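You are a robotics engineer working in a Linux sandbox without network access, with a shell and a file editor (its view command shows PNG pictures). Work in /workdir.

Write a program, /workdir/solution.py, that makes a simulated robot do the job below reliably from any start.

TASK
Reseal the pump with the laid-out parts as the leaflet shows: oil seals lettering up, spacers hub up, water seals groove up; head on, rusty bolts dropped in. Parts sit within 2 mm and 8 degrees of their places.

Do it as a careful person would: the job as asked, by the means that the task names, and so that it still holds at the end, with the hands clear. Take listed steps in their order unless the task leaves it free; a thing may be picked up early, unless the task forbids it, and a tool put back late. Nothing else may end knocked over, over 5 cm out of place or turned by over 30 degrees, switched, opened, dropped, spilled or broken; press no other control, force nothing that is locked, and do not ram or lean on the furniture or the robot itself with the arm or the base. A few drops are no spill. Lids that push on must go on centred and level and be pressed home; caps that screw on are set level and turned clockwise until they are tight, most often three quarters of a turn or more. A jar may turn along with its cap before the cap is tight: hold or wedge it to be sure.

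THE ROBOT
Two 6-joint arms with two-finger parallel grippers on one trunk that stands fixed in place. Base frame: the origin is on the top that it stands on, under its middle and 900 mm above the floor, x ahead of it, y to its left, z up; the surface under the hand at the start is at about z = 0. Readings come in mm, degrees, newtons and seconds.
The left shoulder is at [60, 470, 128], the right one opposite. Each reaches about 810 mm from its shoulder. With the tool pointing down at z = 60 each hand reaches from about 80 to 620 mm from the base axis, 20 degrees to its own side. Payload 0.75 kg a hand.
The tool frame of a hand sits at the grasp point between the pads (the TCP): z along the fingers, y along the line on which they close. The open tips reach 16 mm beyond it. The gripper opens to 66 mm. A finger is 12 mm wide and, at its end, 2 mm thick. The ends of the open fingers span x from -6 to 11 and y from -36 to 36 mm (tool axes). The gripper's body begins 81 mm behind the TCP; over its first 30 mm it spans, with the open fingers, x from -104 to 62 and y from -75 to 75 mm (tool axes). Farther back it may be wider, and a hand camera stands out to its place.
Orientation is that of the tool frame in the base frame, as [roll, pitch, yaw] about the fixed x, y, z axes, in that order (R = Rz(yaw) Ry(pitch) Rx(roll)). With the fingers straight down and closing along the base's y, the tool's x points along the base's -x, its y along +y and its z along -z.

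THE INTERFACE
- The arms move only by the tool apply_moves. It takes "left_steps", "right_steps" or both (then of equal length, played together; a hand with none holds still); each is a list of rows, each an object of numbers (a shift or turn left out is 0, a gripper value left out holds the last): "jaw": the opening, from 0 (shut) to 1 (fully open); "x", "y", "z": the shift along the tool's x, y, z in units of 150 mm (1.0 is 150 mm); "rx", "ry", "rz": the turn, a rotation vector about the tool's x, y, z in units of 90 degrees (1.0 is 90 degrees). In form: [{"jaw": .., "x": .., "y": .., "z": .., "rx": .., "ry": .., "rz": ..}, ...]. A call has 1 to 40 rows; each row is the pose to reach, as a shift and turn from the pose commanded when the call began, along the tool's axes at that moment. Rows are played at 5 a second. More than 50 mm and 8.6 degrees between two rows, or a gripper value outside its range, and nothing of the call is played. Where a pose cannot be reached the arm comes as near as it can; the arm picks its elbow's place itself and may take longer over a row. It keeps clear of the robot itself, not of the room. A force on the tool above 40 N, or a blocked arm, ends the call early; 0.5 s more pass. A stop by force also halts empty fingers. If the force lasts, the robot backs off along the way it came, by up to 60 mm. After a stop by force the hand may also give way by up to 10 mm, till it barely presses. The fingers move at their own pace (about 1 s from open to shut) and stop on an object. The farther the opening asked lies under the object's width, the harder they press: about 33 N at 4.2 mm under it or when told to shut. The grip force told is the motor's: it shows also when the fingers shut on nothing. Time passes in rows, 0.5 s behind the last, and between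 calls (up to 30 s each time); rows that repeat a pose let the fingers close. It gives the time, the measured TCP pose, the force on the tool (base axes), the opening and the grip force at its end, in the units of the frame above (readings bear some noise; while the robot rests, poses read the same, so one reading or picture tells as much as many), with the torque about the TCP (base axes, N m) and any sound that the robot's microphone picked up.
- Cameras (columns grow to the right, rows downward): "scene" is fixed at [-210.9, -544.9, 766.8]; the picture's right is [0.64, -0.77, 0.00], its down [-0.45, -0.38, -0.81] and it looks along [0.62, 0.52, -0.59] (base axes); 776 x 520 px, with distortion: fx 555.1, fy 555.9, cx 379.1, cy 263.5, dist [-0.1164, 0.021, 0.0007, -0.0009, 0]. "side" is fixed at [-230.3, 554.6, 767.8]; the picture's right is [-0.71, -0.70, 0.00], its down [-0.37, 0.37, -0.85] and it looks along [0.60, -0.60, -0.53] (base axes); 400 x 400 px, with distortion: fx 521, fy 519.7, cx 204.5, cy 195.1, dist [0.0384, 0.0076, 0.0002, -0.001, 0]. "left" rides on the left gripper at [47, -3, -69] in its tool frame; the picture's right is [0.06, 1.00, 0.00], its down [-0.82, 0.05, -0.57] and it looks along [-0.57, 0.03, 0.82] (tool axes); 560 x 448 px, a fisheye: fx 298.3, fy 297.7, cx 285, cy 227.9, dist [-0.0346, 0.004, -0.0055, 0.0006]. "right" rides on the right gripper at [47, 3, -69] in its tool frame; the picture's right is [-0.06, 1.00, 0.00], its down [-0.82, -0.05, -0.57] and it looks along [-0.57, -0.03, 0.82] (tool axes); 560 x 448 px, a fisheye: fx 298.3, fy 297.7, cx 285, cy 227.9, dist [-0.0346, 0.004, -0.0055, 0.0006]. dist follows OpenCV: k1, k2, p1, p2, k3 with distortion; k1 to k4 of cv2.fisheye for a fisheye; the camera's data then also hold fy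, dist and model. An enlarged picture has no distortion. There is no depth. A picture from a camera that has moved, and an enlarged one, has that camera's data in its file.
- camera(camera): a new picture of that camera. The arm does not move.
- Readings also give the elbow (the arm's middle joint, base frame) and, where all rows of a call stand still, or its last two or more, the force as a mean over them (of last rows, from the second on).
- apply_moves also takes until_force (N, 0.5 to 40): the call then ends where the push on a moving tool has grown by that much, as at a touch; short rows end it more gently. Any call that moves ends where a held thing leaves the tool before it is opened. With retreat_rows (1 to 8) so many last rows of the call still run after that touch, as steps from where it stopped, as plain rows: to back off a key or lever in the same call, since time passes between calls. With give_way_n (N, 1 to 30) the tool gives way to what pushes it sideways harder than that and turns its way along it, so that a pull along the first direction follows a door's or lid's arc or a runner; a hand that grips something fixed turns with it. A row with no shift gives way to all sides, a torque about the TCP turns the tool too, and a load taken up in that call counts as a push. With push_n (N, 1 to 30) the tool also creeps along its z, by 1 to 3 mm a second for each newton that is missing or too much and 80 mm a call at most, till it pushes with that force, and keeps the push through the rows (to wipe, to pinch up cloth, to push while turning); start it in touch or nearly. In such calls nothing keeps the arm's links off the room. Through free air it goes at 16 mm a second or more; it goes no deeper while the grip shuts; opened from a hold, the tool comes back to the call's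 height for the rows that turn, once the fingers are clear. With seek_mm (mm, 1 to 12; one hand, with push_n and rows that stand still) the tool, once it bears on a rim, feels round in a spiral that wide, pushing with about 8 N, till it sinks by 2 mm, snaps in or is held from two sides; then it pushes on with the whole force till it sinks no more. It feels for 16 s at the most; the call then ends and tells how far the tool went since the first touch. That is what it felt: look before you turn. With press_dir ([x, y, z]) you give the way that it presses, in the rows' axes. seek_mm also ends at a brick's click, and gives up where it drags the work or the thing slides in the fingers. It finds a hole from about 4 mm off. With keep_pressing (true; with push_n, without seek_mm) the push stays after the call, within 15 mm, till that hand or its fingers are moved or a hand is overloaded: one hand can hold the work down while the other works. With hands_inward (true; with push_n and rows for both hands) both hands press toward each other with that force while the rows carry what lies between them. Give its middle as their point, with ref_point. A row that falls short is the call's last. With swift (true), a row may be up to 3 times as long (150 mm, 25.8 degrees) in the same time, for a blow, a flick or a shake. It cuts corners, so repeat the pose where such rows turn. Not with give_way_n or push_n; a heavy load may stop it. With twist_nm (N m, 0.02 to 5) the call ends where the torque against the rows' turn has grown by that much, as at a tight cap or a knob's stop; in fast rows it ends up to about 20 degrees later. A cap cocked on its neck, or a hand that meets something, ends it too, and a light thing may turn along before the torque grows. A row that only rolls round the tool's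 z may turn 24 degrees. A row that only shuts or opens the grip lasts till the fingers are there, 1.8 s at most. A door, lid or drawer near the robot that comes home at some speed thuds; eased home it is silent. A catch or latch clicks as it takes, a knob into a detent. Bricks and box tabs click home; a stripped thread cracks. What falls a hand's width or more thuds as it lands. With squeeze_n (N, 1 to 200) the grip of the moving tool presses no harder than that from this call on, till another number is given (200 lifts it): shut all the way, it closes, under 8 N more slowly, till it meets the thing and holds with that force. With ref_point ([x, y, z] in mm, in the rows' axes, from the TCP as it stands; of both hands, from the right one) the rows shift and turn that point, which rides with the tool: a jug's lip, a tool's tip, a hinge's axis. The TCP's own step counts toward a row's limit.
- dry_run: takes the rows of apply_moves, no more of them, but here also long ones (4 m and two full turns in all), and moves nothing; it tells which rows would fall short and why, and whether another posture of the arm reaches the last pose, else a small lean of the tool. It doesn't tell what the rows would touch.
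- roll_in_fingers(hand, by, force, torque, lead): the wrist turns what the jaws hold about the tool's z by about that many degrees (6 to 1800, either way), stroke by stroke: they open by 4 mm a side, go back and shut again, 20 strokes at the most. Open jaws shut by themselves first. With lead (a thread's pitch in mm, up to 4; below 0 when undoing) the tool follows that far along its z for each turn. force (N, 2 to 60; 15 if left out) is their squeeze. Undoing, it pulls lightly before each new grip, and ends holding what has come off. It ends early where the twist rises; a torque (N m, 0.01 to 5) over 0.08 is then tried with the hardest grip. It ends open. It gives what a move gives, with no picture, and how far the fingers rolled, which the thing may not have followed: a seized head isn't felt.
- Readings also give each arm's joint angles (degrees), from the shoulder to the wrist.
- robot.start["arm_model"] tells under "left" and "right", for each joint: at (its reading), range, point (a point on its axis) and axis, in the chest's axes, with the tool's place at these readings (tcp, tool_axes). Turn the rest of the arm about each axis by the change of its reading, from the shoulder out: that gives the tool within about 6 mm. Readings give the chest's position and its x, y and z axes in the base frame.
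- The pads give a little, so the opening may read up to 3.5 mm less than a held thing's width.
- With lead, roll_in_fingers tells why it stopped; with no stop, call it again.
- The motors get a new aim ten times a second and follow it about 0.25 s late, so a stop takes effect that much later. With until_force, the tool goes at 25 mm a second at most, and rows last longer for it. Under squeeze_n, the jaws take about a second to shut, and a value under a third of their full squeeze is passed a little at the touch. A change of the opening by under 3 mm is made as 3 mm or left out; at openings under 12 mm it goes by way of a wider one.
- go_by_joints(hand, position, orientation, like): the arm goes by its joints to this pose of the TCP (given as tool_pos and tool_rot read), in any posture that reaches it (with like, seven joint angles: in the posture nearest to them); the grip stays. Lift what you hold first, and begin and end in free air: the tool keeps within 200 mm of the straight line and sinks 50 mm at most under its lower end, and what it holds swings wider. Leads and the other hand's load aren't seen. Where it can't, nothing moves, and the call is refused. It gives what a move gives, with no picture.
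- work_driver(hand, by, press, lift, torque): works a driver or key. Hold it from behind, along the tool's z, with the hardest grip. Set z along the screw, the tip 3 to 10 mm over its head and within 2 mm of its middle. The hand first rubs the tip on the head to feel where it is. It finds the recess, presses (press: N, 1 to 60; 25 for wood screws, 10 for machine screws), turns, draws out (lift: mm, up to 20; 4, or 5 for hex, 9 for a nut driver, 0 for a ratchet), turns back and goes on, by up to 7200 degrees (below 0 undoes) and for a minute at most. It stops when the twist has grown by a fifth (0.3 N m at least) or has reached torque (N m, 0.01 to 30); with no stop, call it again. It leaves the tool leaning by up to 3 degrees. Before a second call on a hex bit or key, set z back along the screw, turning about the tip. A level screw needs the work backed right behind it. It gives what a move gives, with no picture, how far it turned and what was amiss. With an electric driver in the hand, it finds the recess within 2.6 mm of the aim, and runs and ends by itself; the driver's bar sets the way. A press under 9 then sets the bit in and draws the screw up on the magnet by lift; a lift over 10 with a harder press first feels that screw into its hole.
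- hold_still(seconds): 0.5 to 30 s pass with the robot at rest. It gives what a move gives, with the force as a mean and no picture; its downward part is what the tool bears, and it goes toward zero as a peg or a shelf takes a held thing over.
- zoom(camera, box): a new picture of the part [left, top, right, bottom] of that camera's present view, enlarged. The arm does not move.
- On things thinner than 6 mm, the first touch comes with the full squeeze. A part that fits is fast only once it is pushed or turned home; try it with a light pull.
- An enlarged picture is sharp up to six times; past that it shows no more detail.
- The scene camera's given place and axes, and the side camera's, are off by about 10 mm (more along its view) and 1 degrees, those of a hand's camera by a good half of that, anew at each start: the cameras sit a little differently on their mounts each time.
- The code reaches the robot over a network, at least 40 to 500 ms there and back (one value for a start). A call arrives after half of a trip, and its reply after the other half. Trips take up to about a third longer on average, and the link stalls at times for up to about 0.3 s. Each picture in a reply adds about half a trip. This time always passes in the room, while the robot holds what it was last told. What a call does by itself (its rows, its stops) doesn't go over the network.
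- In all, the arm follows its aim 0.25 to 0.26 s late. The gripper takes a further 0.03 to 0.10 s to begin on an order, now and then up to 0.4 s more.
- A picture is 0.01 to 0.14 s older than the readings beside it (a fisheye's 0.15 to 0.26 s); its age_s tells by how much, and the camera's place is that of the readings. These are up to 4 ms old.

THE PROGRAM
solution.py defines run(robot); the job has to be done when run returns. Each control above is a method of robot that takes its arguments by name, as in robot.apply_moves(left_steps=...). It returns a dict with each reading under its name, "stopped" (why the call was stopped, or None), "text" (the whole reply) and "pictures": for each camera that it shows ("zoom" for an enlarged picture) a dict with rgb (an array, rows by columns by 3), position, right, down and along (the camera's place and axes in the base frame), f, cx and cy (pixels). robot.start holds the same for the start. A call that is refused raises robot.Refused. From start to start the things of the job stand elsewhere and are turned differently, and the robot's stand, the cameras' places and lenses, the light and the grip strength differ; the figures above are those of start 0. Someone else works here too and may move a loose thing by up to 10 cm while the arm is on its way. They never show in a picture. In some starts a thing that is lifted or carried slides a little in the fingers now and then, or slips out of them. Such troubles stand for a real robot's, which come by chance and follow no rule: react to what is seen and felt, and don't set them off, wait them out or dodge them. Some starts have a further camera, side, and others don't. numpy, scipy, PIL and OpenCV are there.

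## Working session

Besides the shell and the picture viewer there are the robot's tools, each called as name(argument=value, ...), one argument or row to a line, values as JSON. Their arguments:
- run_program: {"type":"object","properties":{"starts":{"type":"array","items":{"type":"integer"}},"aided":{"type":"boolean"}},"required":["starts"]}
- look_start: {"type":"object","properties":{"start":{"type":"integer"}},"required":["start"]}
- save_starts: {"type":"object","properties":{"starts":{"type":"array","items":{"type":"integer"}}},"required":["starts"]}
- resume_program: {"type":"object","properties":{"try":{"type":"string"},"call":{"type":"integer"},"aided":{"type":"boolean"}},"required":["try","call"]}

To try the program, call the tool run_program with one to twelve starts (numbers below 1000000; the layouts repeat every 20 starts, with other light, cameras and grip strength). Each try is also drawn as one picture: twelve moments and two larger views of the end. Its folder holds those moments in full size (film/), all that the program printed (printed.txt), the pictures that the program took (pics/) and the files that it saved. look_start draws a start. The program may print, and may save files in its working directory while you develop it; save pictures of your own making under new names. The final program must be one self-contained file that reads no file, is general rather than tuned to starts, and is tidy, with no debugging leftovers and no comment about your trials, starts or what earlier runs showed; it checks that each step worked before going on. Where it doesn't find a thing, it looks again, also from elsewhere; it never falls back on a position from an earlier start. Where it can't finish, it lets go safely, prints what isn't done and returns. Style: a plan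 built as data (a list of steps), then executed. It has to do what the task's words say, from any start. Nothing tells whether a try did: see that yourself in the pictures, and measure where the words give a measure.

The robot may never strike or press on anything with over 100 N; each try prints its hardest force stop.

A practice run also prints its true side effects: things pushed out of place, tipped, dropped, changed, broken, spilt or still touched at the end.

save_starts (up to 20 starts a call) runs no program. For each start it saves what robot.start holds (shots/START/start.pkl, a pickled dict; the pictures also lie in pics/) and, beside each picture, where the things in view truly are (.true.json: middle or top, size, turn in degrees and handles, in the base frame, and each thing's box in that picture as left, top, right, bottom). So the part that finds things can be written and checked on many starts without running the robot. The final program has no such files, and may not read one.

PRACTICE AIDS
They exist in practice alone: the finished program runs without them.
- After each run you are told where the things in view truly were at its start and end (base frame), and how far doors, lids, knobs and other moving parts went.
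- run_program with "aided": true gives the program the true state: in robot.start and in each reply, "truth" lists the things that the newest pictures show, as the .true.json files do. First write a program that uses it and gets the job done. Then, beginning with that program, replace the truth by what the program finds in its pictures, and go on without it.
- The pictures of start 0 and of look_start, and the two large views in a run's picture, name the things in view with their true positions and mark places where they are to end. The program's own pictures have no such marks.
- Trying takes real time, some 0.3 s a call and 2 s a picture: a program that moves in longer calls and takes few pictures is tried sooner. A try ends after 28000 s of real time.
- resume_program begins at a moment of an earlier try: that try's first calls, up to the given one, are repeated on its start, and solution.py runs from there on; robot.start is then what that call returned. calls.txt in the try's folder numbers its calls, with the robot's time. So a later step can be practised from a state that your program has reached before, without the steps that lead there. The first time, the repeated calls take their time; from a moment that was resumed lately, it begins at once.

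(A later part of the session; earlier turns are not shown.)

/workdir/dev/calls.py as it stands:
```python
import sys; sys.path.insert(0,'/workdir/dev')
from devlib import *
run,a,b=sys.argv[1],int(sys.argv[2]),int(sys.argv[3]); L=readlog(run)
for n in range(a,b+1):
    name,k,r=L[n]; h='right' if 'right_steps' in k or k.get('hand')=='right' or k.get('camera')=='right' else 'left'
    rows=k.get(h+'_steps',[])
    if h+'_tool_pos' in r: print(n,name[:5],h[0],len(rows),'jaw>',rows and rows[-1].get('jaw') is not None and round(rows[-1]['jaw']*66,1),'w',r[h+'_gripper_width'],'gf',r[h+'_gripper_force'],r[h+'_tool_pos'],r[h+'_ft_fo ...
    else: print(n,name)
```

```bash
cd /workdir; cat dev/src/a_core.py
```

```text
import math
from collections import namedtuple
from functools import partial
from itertools import product

import cv2
import numpy as np
from scipy import ndimage
from scipy.spatial.transform import Rotation

UP = np.array([0.0, 0.0, 1.0])
EX, EY = np.eye(3)[:2]
HANDS = ("left", "right")


class Failed(Exception):
    """A step could not be done."""


class Lost(Failed):
    """A thing is not where it was thought to be; a new look round may help."""


# ---------------------------------------------------------------- geometry

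def vec(*values):
    return np.array(values, float)


def norm(v):
    return float(np.linalg.norm(v))


def unit(v):
    v = np.asarray(v, float)
    return v / (np.linalg.norm(v, axis=-1, keepdims=True) + 1e-12)


def turn(rotvec):
    """Rotation matrix of a rotation vector in degrees."""
    return cv2.Rodrigues(np.radians(np.asarray(rotvec, float)))[0]


def turn_of(rot):
    return np.degrees(Rotation.from_matrix(rot).as_rotvec())


def rot_y(deg):
    c, s = math.cos(math.radians(deg)), math.sin(math.radians(deg))
    return np.array([[c, 0, s], [0, 1, 0], [-s, 0, c]])


def rot_z(deg):
    c, s = math.cos(math.radians(deg)), math.sin(math.radians(deg))
    return np.array([[c, -s, 0], [s, c, 0], [0, 0, 1]])


def swing(a, b):
    """The least rotation that takes direction a to direction b."""
    axis = np.cross(unit(a), unit(b))
    return turn(unit(axis) * math.degrees(math.atan2(norm(axis), unit(a) @ unit(b))))


def angle_between(a, b):
    return math.degrees(math.acos(np.clip(unit(a) @ unit(b), -1, 1)))


def heading(v):
    return math.degrees(math.atan2(v[1], v[0]))


def wrap(deg):
    return (deg + 180) % 360 - 180


def nearest_rotation(m):
    u, _, vt = np.linalg.svd(m)
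    return u @ vt


def attitude(yaw, lean=0.0):
    """Fingers down, the camera looking toward yaw; a positive lean raises the camera."""
    return rot_z(yaw) @ rot_y(180 + lean)


class Pose:
    """A rigid transform."""

    def __init__(self, p, rot):
        self.p, self.rot = np.asarray(p, float), np.asarray(rot, float)

    def __matmul__(self, other):
        return Pose(self.p + self.rot @ other.p, self.rot @ other.rot)

    def __call__(self, points):
        return np.asarray(points, float) @ self.rot.T + self.p

    def inv(self):
        return Pose(-self.rot.T @ self.p, self.rot.T)

    def shifted(self, d):
        return Pose(self.p + d, self.rot)

    def toward(self, other, part):
        w = turn_of(self.rot.T @ other.rot)
        return Pose(self.p + part * (other.p - self.p), self.rot @ turn(part * w))


def pose_at(point, in_tool, rot):
    """The tool pose of this rotation that brings a point of the tool to a place."""
    return Pose(point - rot @ in_tool, rot)


class Kinematics:
    """An arm with a spherical wrist, its lengths taken from the robot's arm model."""

    JOINTS = [0, 1, 3, 4, 5, 6]

    def __init__(self, model, chest):
        axes = unit(np.array(model["axis"])[self.JOINTS])
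        points = np.array(model["point"])[self.JOINTS] + chest
        link = Pose(np.zeros(3), np.eye(3))
        zero_axes, zero_points = [], []
        for axis, point, at in zip(axes, points, np.array(model["at"])[self.JOINTS]):
            zero_axes.append(link.rot @ axis)
            zero_points.append(link(point))
            back = turn(-at * axis)
            link = link @ Pose(point - back @ point, back)
        self.sign = np.round(np.sum(zero_axes, axis=1))
        self.range = np.array(model["range"])[self.JOINTS]
        self.shoulder = zero_points[1]
        upper = zero_points[2] - self.shoulder
        self.upper = norm(upper)
        self.crank = math.degrees(math.atan2(upper[0], upper[2]))
        self.fore = norm(zero_points[4] - zero_points[2])
        self.hand = norm(link(np.array(model["tcp"]) + chest) - zero_points[4])

    def frames(self, q):
        """The elbow, the wrist and the tool's pose."""
        t = q * self.sign
        base = rot_z(t[0])
        elbow = self.shoulder + self.upper * (base @ rot_y(t[1] + self.crank))[:, 2]
        fore = base @ rot_y(t[1] + t[2])
        wrist = elbow + self.fore * fore[:, 2]
        rot = fore @ rot_z(t[3]) @ rot_y(t[4]) @ rot_z(t[5])
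        return elbow, wrist, Pose(wrist + self.hand * rot[:, 2], rot)

    def forward(self, q):
        return self.frames(q)[2]

    def inverse(self, pose, near=None):
        """Joint angles with the wrist bent down (or nearest to `near`); None out of reach."""
        w = pose.p - self.hand * pose.rot[:, 2] - self.shoulder
        bend = (w @ w - self.upper ** 2 - self.fore ** 2) / (2 * self.upper * self.fore)
        if abs(bend) > 1:
            if near is None:
                return None
            bend = np.sign(bend)
        bend = math.acos(bend)
        rise = math.atan2(math.hypot(w[0], w[1]), w[2]) - math.atan2(
            self.fore * math.sin(bend), self.upper + self.fore * math.cos(bend))
        t = [heading(w), math.degrees(rise) - self.crank, math.degrees(bend) + self.crank]
        m = (rot_z(t[0]) @ rot_y(t[1] + t[2])).T @ pose.rot
        t += [heading(m[:, 2]), math.degrees(math.acos(np.clip(m[2, 2], -1, 1))),
              heading((-m[2, 0], m[2, 1]))]
        q = np.array(t) * self.sign
        if near is None:
            return q
        other = q * [1, 1, 1, 1, -1, 1] + [0, 0, 0, 180, 0, 180]
        options = [near + wrap(o - near) for o in (q, other)]
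        return min(options, key=lambda o: np.abs(o - near).sum())

    def jacobian(self, q, in_tool):
        """Shift of a point of the tool (mm) and the tool's turn, per degree of each joint."""
        here = self.forward(q)
        columns = []
        for d in np.eye(6) * 0.01:
            there = self.forward(q + d)
            spin = there.rot @ here.rot.T
            columns.append(np.r_[there(in_tool) - here(in_tool),
                                 np.degrees([spin[2, 1], spin[0, 2], spin[1, 0]])] * 100)
        return np.array(columns).T


# ---------------------------------------------------------------- pictures

class Picture:
    """A hand camera's picture; its pose follows the arm's present calibration."""

    def __init__(self, data, arm):
        self.rgb = np.ascontiguousarray(data["rgb"])
        self.height, self.width = self.rgb.shape[:2]
        self.focal = vec(data["f"], data.get("fy", data["f"]))
        self.centre = vec(data["cx"], data["cy"])
        self.dist = np.array(data["dist"], float) if data.get("model") == "fisheye" else None
        axes = np.array([data["right"], data["down"], data["along"]], float).T
        self.given = Pose(data["position"], nearest_rotation(axes))
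        self.arm, self.jaw, self.tool_read = arm, arm.jaw, arm.read_pose()
        self.locate()

    def locate(self):
        self.q = self.arm.joints_of_camera(self.given, self.tool_read)
        self.tool = self.arm.true_pose(self.q)
        self.camera = self.tool @ self.arm.mount

    def stretch(self, angle):
        k, a = self.dist, angle * angle
        return 1 + a * (k[0] + a * (k[1] + a * (k[2] + a * k[3])))

    def pixels(self, local):
        """Pixels of points given in the camera's frame."""
        if self.dist is None:
            return self.centre + self.focal * local[..., :2] / np.maximum(local[..., 2:], 1e-6)
        r = np.hypot(local[..., 0], local[..., 1]) + 1e-12
        angle = np.minimum(np.arctan2(r, local[..., 2]), 1.25)
        return self.centre + self.focal * local[..., :2] * (angle * self.stretch(angle) / r)[..., None]

    def project(self, points):
        return self.pixels((np.asarray(points, float) - self.camera.p) @ self.camera.rot)

    def rays(self, uv):
        """Directions of pixels in the camera's frame."""
        xy = (np.asarray(uv, float) - self.centre) / self.focal
        if self.dist is None:
            return unit(np.concatenate([xy, np.ones_like(xy[..., :1])], -1))
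        r = np.linalg.norm(xy, axis=-1, keepdims=True) + 1e-12
        angle = r
        for _ in range(8):
            angle = r / self.stretch(np.minimum(angle, 1.25))
        return np.concatenate([xy / r * np.sin(angle), np.cos(angle)], -1)

    def on_level(self, uv, z):
        d = self.rays(uv) @ self.camera.rot.T
        return self.camera.p + d * ((z - self.camera.p[2]) / d[..., 2])[..., None]

    def shows(self, uv, margin=0):
        inside = ((uv[..., 0] >= margin) & (uv[..., 0] <= self.width - 1 - margin)
                  & (uv[..., 1] >= margin) & (uv[..., 1] <= self.height - 1 - margin))
        if self.dist is None:
            return inside
        return inside & (np.linalg.norm((uv - self.centre) / self.focal, axis=-1) < 0.93)

    def sample(self, image, uv):
        """Values of an image of this picture's size at a 2-D array of pixels."""
        uv = uv.astype(np.float32)
        return cv2.remap(image, uv[..., 0], uv[..., 1], cv2.INTER_LINEAR,
                         borderMode=cv2.BORDER_REPLICATE)

    def gray(self):
        return cv2.cvtColor(self.rgb.astype(np.float32), cv2.COLOR_RGB2GRAY)


# ---------------------------------------------------------------- the arm

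OPEN, FULL_SQUEEZE = 66.0, 200
OUT_OF_REACH = "out of reach"
TIP = vec(2.8, 0.5, 16)  # the middle of the fingers' ends, in the tool's frame
WAIST, SHOULDER, ELBOW, FOREARM, WRIST, ROLL = range(6)
STIFFNESS = vec(0.75, 3.6, 3.8, 1.0, 1.5, 0.5)  # N m a degree


class Arm:
    """One arm: its calibration, its commanded pose and its moves, all in true coordinates."""

    def __init__(self, robot, hand):
        start = robot.start
        self.robot, self.hand, self.side = robot, hand, 1 if hand == "left" else -1
        self.kin = Kinematics(start["arm_model"][hand], np.array(start["chest position"]))
        self.reading = start
        self.q = np.array(start[hand + "_joint angles"])[Kinematics.JOINTS]
        self.note(start)
        self.command, self.load, self.other = self.read_pose(), 0.0, None
        self.offset = np.zeros(6)
        camera = start["pictures"][hand]
        axes = nearest_rotation(np.array([camera["right"], camera["down"], camera["along"]]).T)
        self.given_mount = self.read_pose().inv() @ Pose(camera["position"], axes)
        self.given_bias = np.zeros(3)
        self.mount = self.given_mount
        self.lens = Picture(camera, self)

    def read_pose(self):
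        rot = Rotation.from_euler("xyz", self.reading[self.hand + "_tool_rot"], degrees=True)
        return Pose(self.reading[self.hand + "_tool_pos"], rot.as_matrix())

    def note(self, reading):
        self.reading = reading
        self.jaw = reading[self.hand + "_gripper_width"]
        near = np.array(reading[self.hand + "_joint angles"])[Kinematics.JOINTS]
        self.q = self.kin.inverse(self.read_pose(), near)

    def joints_of_camera(self, given, tool_read):
        pose = given.shifted(-self.given_bias) @ self.given_mount.inv()
        return self.kin.inverse(pose, self.kin.inverse(tool_read, self.q))

    def true_pose(self, q=None):
        return self.kin.forward((self.q if q is None else q) + self.offset)

    def joints(self, pose, near=None):
        """Joint readings at which the tool truly has this pose."""
        q = self.kin.inverse(pose, None if near is None else near + self.offset)
        return None if q is None else q - self.offset

    def margin(self, q):
        """Degrees that this posture keeps from the joints' limits and from singular postures."""
        if q is None:
            return -99.0
        limits = min((q - self.kin.range[:, 0]).min(), (self.kin.range[:, 1] - q).min())
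        return min(limits, q[2] - self.kin.crank - 10, abs(q[4]) - 12)

    def strain(self, q):
        """How ill a posture suits fine work; infinite if it cannot be taken."""
        if self.margin(q) < 3 or q[ELBOW] < 42:
            return math.inf
        return (max(0, 62 - q[ELBOW]) + 0.4 * max(0, abs(q[FOREARM]) - 55) + max(0, 30 - q[WRIST])
                + 0.1 * max(0, abs(q[ROLL]) - 90) + 0.3 * max(0, q[WRIST] - 110))

    def look(self):
        data = self.robot.camera(camera=self.hand)["pictures"][self.hand]
        return self.seen(data)

    def zoom(self, points, margin=0.0):
        """An enlarged picture round these points."""
        points = np.atleast_2d(points)
        camera = self.true_pose() @ self.mount
        uv = self.lens.pixels(camera.inv()(points))
        pad = margin * self.lens.focal[0] / norm(points.mean(0) - camera.p)
        half = min(max((uv.max(0) - uv.min(0)).max() / 2 + pad, 42), 200)
        size = vec(self.lens.width, self.lens.height)
        middle = np.clip((uv.max(0) + uv.min(0)) / 2, half, size - half)
        box = [int(round(v)) for v in np.r_[middle - half, middle + half]]
        return self.seen(self.robot.zoom(camera=self.hand, box=box)["pictures"]["zoom"])

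    def seen(self, data):
        picture = Picture(data, self)
        self.q = picture.q
        return picture

    def play(self, poses, jaws, **options):
        """Send commanded poses as rows, in as few calls as the limits allow; gives why it stopped."""
        queue, last = [], self.command
        for pose, jaw in zip(poses, jaws):
            count = math.ceil(max(norm(pose.p - last.p) / 48, norm(turn_of(last.rot.T @ pose.rot)) / 8, 1))
            queue += [(last.toward(pose, (k + 1) / count), jaw) for k in range(count)]
            last = pose
        stopped = None
        while queue and not stopped:
            rows = []
            for pose, jaw in queue[:40]:
                step = self.command.inv() @ pose
                spin = turn_of(step.rot)
                if norm(spin) > 150:
                    break
                row = dict(zip(("x", "y", "z", "rx", "ry", "rz"),
                               map(float, np.r_[step.p / 150, spin / 90])))
                if jaw is not None:
                    row["jaw"] = float(np.clip(jaw / OPEN, 0, 1))
                rows.append(row)
            self.note(self.robot.apply_moves(**{self.hand + "_steps": rows}, **options))
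            self.command, queue = queue[len(rows) - 1][0], queue[len(rows):]
            stopped = self.reading["stopped"] or (OUT_OF_REACH in self.reading["text"] and OUT_OF_REACH)
        if self.reading["stopped"]:  # a stop changes the commands of both arms
            self.other.take_command()
        if stopped:
            self.take_command()
        return stopped

    def droop(self, q):
        """How far each joint hangs behind its command by gravity, and trails it by friction."""
        elbow, wrist, tool = self.kin.frames(q)
        t = q * self.kin.sign
        fore = rot_z(t[0]) @ rot_y(t[1] + t[2])
        out = (elbow - self.kin.shoulder) @ rot_z(t[0])[:, 0] / self.kin.upper
        lever = np.cross(UP, tool.rot[:, 2])
        roll, pitch = lever @ fore[:, 2], lever @ (fore @ rot_z(t[3]))[:, 1]
        sag = vec(0, -0.56 - 0.84 * out, -0.48, 0.37 * roll, -0.18 * pitch, 0)
        friction = vec(0.14, 0.5 + 0.48 * abs(out), 0.38, 0.13, 0.16, 0.1)
        if self.load:
            extra = self.load * self.kin.jacobian(q, TIP)[2] * 57.3 / 1000 / STIFFNESS
            sag, friction = sag + extra, friction + 0.3 * np.abs(extra)
        return sag, friction

    def take_command(self):
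        """Give an absolute command for the present posture, so that the commanded pose is known."""
        pose = self.kin.forward(self.q + self.droop(self.q)[0])
        angles = Rotation.from_matrix(pose.rot).as_euler("xyz", degrees=True)
        try:
            self.note(self.robot.go_by_joints(hand=self.hand, position=pose.p.tolist(), orientation=angles.tolist(),
                                              like=self.reading[self.hand + "_joint angles"]))
        except self.robot.Refused:
            pose = self.read_pose()
        self.command = pose

    def steps(self, start, goal, pace, straight):
        """Joint angles from start to goal, along a line in space or in the joints."""
        a, b = self.kin.forward(start), self.kin.forward(goal)
        count = max(1, math.ceil(norm(b.p - a.p) / pace))
        while True:
            path = [start]
            for k in range(1, count + 1):
                q = start + (goal - start) * k / count
                path.append(self.kin.inverse(a.toward(b, k / count), q) if straight else q)
            poses = [self.kin.forward(q) for q in path]
            most = max(max(norm(v.p - u.p) / pace, norm(turn_of(u.rot.T @ v.rot)) / 5)
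                       for u, v in zip(poses, poses[1:]))
            if most <= 1.001:
                return path[1:]
            count = math.ceil(count * most)

    def follow(self, legs, jaw=None, rest=1, **options):
        """Go through legs of (joint angles, mm a row, straight).

        A joint that moves is led by its friction; one that stands keeps its command.
        """
        path, commands = [self.q], []
        for goal, pace, straight in legs:
            path += self.steps(path[-1], goal, pace, straight)
        sag, friction = self.droop(self.q)
        lead = np.clip(self.kin.inverse(self.command, self.q) - self.q - sag, -friction - 0.3, friction + 0.3)
        for before, q in zip(path, path[1:]):
            sag, friction = self.droop(q)
            moving = np.clip((q - before) / 0.04, -1, 1)
            lead = friction * moving + (1 - np.abs(moving)) * lead
            commands.append(self.kin.forward(q + sag + lead))
        commands += commands[-1:] * rest
        return self.play(commands, [jaw] * len(commands), **options)

    def move(self, *poses, pace=25.0, **options):
        """Go in straight lines through true poses."""
        legs, q = [], self.q
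        for pose in poses:
            q = self.joints(pose, q)
            legs.append((q, pace, True))
        return self.follow(legs, **options)

    def route(self, goal, height, pace=35.0):
        """Legs that rise, swing over at this height of the fingertips, and come down to a true pose."""
        if self.joints(goal) is None:
            raise Failed("%s is out of the %s arm's reach" % (np.round(goal.p), self.hand))
        legs = []
        for pose, near in ((self.true_pose(), self.q), (goal, None)):
            rise = max(0.0, height - pose(TIP)[2])
            while rise > 5 and self.margin(self.joints(pose.shifted(rise * UP))) < 0:
                rise -= 5
            legs.append((self.joints(pose.shifted(rise * UP), near), pace, near is not None))
        return legs + [(self.joints(goal), pace * 0.6, True)]

    def travel(self, goal, height, **options):
        return self.follow(self.route(goal, height), **options)

    def grip(self, width, squeeze=FULL_SQUEEZE):
        self.play([self.command] * 2, [width] * 2, squeeze_n=squeeze)

    def relax(self):
        """Stay in place, and press on nothing."""
        self.play([self.kin.forward(self.q + self.droop(self.q)[0])] * 2, [None] * 2)

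    def lacking(self, point, target):
        """Turns of shoulder, forearm and wrist that bring a point of the tool to a target, and their mm."""
        joints, turns = [SHOULDER, FOREARM, WRIST], np.zeros(6)
        slopes = self.kin.jacobian(self.q + self.offset, point)[:3]
        for _ in range(2):
            turns[joints] += np.linalg.solve(slopes[:, joints], target - self.true_pose(self.q + turns)(point))
        return turns, turns * np.linalg.norm(slopes, axis=0), slopes

    def above(self, pose, height):
        """Joint angles from which the shoulder alone lowers the tool by this height to a pose."""
        q = self.joints(pose, self.q)
        q[SHOULDER] += height / self.kin.jacobian(q, TIP)[2, SHOULDER]
        return q

    def align(self, point, target, within, tries=6):
        """Aim the wrist so that the shoulder alone will lower a point of the tool onto a target.

        The joints stick and slip, so each try backs off by a degree and lands anew.
        """
        extra = np.zeros(6)
        for _ in range(tries):
            turns, miss, slopes = self.lacking(point, target)
            if math.hypot(miss[FOREARM], miss[WRIST]) < within:
                break
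            wanted = np.isin(np.arange(6), (FOREARM, WRIST)) & (np.abs(miss) > 0.6 * within)
            goal = self.q + wanted * turns
            back = wanted * np.where(slopes[2] > -0.3, 0.8, -0.8)
            self.follow([(goal + back, 25, False), (goal + wanted * extra, 2, False)])
            extra = np.clip(extra + 0.6 * wanted * (goal - self.q), -0.5, 0.5)

    def lower(self, point, z, pace=3.0, urges=0, **options):
        """Bring a point of the tool to a level by the shoulder alone, urging it on where it stays higher."""
        def shoulder_turn():
            miss = z - self.true_pose()(point)[2]
            return np.eye(6)[SHOULDER] * miss / self.kin.jacobian(self.q, point)[2, SHOULDER]

        self.follow([(self.q + shoulder_turn(), pace, False)], **options)
        for _ in range(urges):
            if self.true_pose()(point)[2] > z + 0.6:
                aim = self.kin.forward(self.kin.inverse(self.command, self.q) + 0.8 * shoulder_turn())
                self.play([aim] * 2, [None] * 2)

    def drag(self, point, target, pace=1.5):
        """Draw a point of the tool to a target by shoulder and wrist alone, which keeps it bearing down."""
        return self.follow([(self.q + self.lacking(point, target)[0], pace, False)], rest=2)

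    def rise(self, height, pace=8.0, **options):
        return self.move(self.true_pose().shifted(height * UP), pace=pace, **options)


# ---------------------------------------------------------------- self-calibration

def skew(v):
    return np.cross(np.eye(3), v[..., None, :])


def find_features(picture):
    gray = (255 * (picture.gray() / 255) ** 0.6).astype(np.uint8)
    gray = cv2.resize(gray, None, fx=2, fy=2, interpolation=cv2.INTER_CUBIC)
    sift = cv2.SIFT_create(nfeatures=1500, contrastThreshold=0.012)
    keys, codes = sift.detectAndCompute(gray, cv2.resize(picture.arm.open_view, None, fx=2, fy=2))
    uv = (np.array([k.pt for k in keys]) + 0.25) / 2 - 0.5
    return picture.rays(uv), np.sqrt(codes / codes.sum(1, keepdims=True))


def feature_tracks(pictures):
    """Lists of (picture index, ray) that show one and the same spot of the room."""
    features = [find_features(p) for p in pictures]
    parent = {}

    def root(key):
        while parent.setdefault(key, key) != key:
            key = parent[key]
        return key

    for i, (rays_i, codes_i) in enumerate(features):
        for j, (rays_j, codes_j) in enumerate(features[:i]):
            likeness = codes_i @ codes_j.T
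            best = likeness.argmax(1)
            top = np.sqrt(np.maximum(1 - np.partition(likeness, -2, axis=1)[:, -2:], 0))
            a = np.flatnonzero(top[:, 1] < 0.78 * top[:, 0])
            b = best[a]
            one, two = pictures[i].camera, pictures[j].camera
            plane = unit(np.cross(two.p - one.p, rays_i[a] @ one.rot.T))
            fits = np.abs(np.sum(plane * (rays_j[b] @ two.rot.T), 1)) < 0.22
            a, b = a[fits], b[fits]
            if len(a) < 14:
                continue
            _, inlier = cv2.findEssentialMat(
                rays_i[a, :2] / rays_i[a, 2:], rays_j[b, :2] / rays_j[b, 2:], np.eye(3),
                cv2.RANSAC, 0.999, 0.003)
            if inlier is not None and inlier.sum() >= 14:
                for k in np.flatnonzero(inlier):
                    parent[root((i, a[k]))] = root((j, b[k]))
    groups = {}
    for key in list(parent):
        groups.setdefault(root(key), []).append(key)
    return [[(i, features[i][0][k]) for i, k in group] for group in groups.values()
            if len(group) >= 3 and len({i for i, _ in group}) == len(group)]


def crossing(origins, directions):
    """The point nearest to some rays, and how well they fix it."""
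    across = np.eye(3) - directions[:, :, None] * directions[:, None, :]
    total = across.sum(0) + 1e-9 * np.eye(3)
    return np.linalg.solve(total, np.einsum("nij,nj->i", across, origins)), np.linalg.eigvalsh(total)[0]


def open_view(pictures):
    """The part of a hand camera's pictures that its own dark fingers leave free."""
    bright = np.percentile([p.gray() for p in pictures], 85, axis=0)
    return cv2.erode(np.uint8(bright > 0.4 * np.percentile(bright, 80)), np.ones((11, 11)))


def fit_given_mount(arm, pictures):
    """How the camera's given place relates to the tool's reading."""
    rots = [p.tool_read.rot.T @ p.given.rot for p in pictures]
    rows = [np.c_[p.tool_read.rot, np.eye(3)] for p in pictures] + [0.2 * np.eye(6)[3:]]
    gaps = [p.given.p - p.tool_read.p for p in pictures] + [np.zeros(3)]
    x = np.linalg.lstsq(np.vstack(rows), np.concatenate(gaps), rcond=None)[0]
    arm.given_mount, arm.given_bias = Pose(x[:3], nearest_rotation(np.mean(rots, 0))), x[3:]
    arm.mount = arm.given_mount


def calibrate(arms, pictures):
    """Bundle adjustment of the joints' zero errors and the cameras' mounts; gives the spots."""
    for arm in arms:
        own = [p for p in pictures if p.arm is arm]
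        arm.open_view, arm.offset = open_view(own), np.zeros(6)
        fit_given_mount(arm, own)
    for picture in pictures:
        picture.locate()
    tracks, spots = [], []
    for track in feature_tracks(pictures):
        spot, strength = crossing(np.array([pictures[i].camera.p for i, _ in track]),
                                  np.array([pictures[i].camera.rot @ ray for i, ray in track]))
        if strength > 0.02:
            tracks.append(track)
            spots.append(spot)
    if len(tracks) < 60:
        raise Lost("too few features to calibrate the hand cameras")
    spots = np.array(spots)
    view = np.array([i for track in tracks for i, _ in track])
    spot = np.array([k for k, track in enumerate(tracks) for _ in track])
    ray = np.array([r for track in tracks for _, r in track])
    spread = np.r_[np.tile([2, 2, 2, 6, 2, 2, 6, 6, 8, 0.5, 0.5, 0.5], len(arms)),
                   np.tile([0.2, 0.2, 0.2, 0.03, 0.03, 0.03], len(pictures))]
    x = np.zeros(len(spread))
    first = 12 * len(arms)
    for scale in (30, 20, 10, 10, 5, 5, 3, 2, 1.5, 1, 1, 0.7, 0.7, 0.5, 0.5, 0.5, 0.5, 0.5):
        places, rots = [], []
        slopes = np.zeros((len(pictures), 6, len(x)))
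        for i, picture in enumerate(pictures):
            k, arm, own = 12 * arms.index(picture.arm), picture.arm, slice(first + 6 * i, first + 6 * i + 6)
            places.append(picture.camera.p + x[own][:3])
            rots.append(turn(x[own][3:]) @ picture.camera.rot)
            slopes[i, :, k:k + 6] = arm.kin.jacobian(picture.q + arm.offset, arm.mount.p)
            slopes[i, :3, k + 6:k + 9] = slopes[i, 3:, k + 9:k + 12] = picture.tool.rot
            slopes[i, :, own] = np.eye(6)
        to_spot = spots[spot] - np.array(places)[view]
        d, seen = unit(to_spot), np.einsum("nij,nj->ni", np.array(rots)[view], ray)
        error = 300 * (d - seen)
        miss = np.linalg.norm(error, axis=1)
        weight = 3 / np.sqrt(1 + (miss / scale) ** 2)[:, None, None]
        by_spot = (300 * weight * (np.eye(3) - d[:, :, None] * d[:, None, :])
                   / np.linalg.norm(to_spot, axis=1)[:, None, None])
        by_x = np.concatenate([-by_spot, np.radians(300) * weight * skew(seen)], 2) @ slopes[view]
        error = error[:, :, None] * weight
        own = np.tile(1e-5 * np.eye(3), (len(spots), 1, 1))
        mixed, pull = np.zeros((len(spots), 3, len(x))), np.zeros((len(spots), 3, 1))
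        for total, term in ((own, by_spot), (mixed, by_x), (pull, error)):
            np.add.at(total, spot, by_spot.transpose(0, 2, 1) @ term)
        inverse = np.linalg.inv(own)
        flat, shared = by_x.reshape(-1, len(x)), mixed.reshape(-1, len(x))
        step = np.linalg.solve(
            flat.T @ flat - shared.T @ (inverse @ mixed).reshape(-1, len(x)) + np.diag(spread ** -2),
            shared.T @ (inverse @ pull).ravel() - flat.T @ error.ravel() - x / spread ** 2)
        spots -= (inverse @ (pull + mixed @ step[:, None]))[:, :, 0]
        x += step
        for k, arm in enumerate(arms):
            part = x[12 * k:12 * k + 12]
            arm.offset = part[:6].copy()
            arm.mount = Pose(arm.given_mount.p + part[6:9], turn(part[9:]) @ arm.given_mount.rot)
        for picture in pictures:
            picture.locate()
    if np.median(miss) > 0.8:
        raise Lost("the hand cameras' pictures do not agree")
    good = np.bincount(spot, miss > 1, len(spots)) == 0
    return spots[good]


SURVEY = [  # x, y toward the hand's own side, z, yaw toward that side, lean, sideways lean
    (390, 240, 210, 0, 25, 0),
    (330, 130, 130, 50, 0, 0),
    (260, 120, 200, 20, 20, -15),
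    (260, 20, 160, -60, 5, 0),
    (370, 60, 150, -110, -5, -10),
    (420, 20, 140, -45, -15, 0),
    (490, 120, 150, -20, -5, -10),
    (470, 200, 200, -80, 10, -15),
    (400, 200, 240, -130, 15, 10),
    (400, 160, 260, -30, -5, 20),
]


def survey_poses(arm, round_number):
    dx, dy, dz, dyaw = ((0, 0, 0, 0), (-30, 40, 10, 15), (-15, 70, 25, -20))[round_number % 3]
    for x, y, z, yaw, lean, sideways in SURVEY:
        yield Pose((x + dx, arm.side * (y + dy), z + dz),
                   attitude(arm.side * (yaw + dyaw), lean) @ turn((arm.side * sideways, 0, 0)))


def park(arm):
    arm.travel(Pose((270, arm.side * 420, 240), attitude(-arm.side * 15)), 200)
```

```bash
cd /workdir; ls runs/031_start54 | head -20; ls runs/031_start54/pics | tail -60 | tr '\n' ' '; echo; python dev/calls.py 031_start54 366 378 | cut -c1-260
```

```text
cal.pkl
calls.txt
ck_w.pkl
film
film.png
log.pkl
out.txt
pics
printed.txt
solution.py
src.py
539_left.json 539_left.png 542_left.json 542_left.png 544_left.json 544_left.png 546_left.json 546_left.png 548_zoom.json 548_zoom.png 568_zoom.json 568_zoom.png 570_zoom.json 570_zoom.png 573_right.json 573_right.png 575_right.json 575_right.png 577_right.json 577_right.png 579_right.json 579_right.png 581_right.json 581_right.png 583_right.json 583_right.png 585_right.json 585_right.png 588_right.json 588_right.png 590_right.json 590_right.png 592_right.json 592_right.png 595_left.json 595_left.png 597_left.json 597_left.png 599_left.json 599_left.png 601_left.json 601_left.png 603_left.json 603_left.png 605_left.json 605_left.png 607_left.json 607_left.png 609_left.json 609_left.png 611_left.json 611_left.png 613_left.json 613_left.png 617_zoom.json 617_zoom.png 637_zoom.json 637_zoom.png 639_zoom.json 639_zoom.png 
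366 zoom
367 apply l 31 jaw> 44.0 w 43.9 gf 0.0 [541.5, 177.7, 105.4] [14.0, -12.5, -0.5]  []
368 apply l 5 jaw> 44.0 w 43.9 gf 0.0 [543.3, 179.0, 84.8] [0.3, 0.0, 4.3]  []
369 apply l 5 jaw> False w 43.9 gf 0.1 [542.2, 178.6, 60.9] [-11.7, 9.6, 1.0]  []
370 apply l 4 jaw> False w 43.9 gf 0.0 [542.0, 179.3, 54.4] [-6.3, 5.3, 2.0]  []
371 apply l 2 jaw> False w 43.9 gf 0.1 [541.9, 179.3, 52.1] [-8.0, 7.9, 0.9]  []
372 apply l 2 jaw> False w 43.9 gf 0.0 [541.9, 179.6, 52.1] [5.3, -2.9, -0.6]  []
373 apply l 2 jaw> 0.0 w 25.4 gf 19.8 [542.6, 180.7, 52.4] [-0.1, 0.9, 1.1]  []
374 apply l 8 jaw> False w 0.0 gf 16.2 [556.5, 171.9, 101.3] [5.0, -4.0, 1.5] stopped in row 6 (left hand): the held thing left the tool;  []
375 go_by r 0 jaw> [] w 27.6 gf 0.0 [273.6, -421.4, 240.0] [-5.9, -1.7, -6.6]  []
376 go_by l 0 jaw> [] w 0.0 gf 15.6 [561.1, 169.1, 114.8] [3.9, -2.6, -6.4]  []
377 apply l 2 jaw> False w 0.0 gf 15.8 [566.0, 167.0, 129.3] [4.5, -3.4, -6.1]  []
378 apply l 40 jaw> False w 0.0 gf 16.1 [182.6, 84.9, 134.4] [1.6, -9.0, -0.7]  []
```

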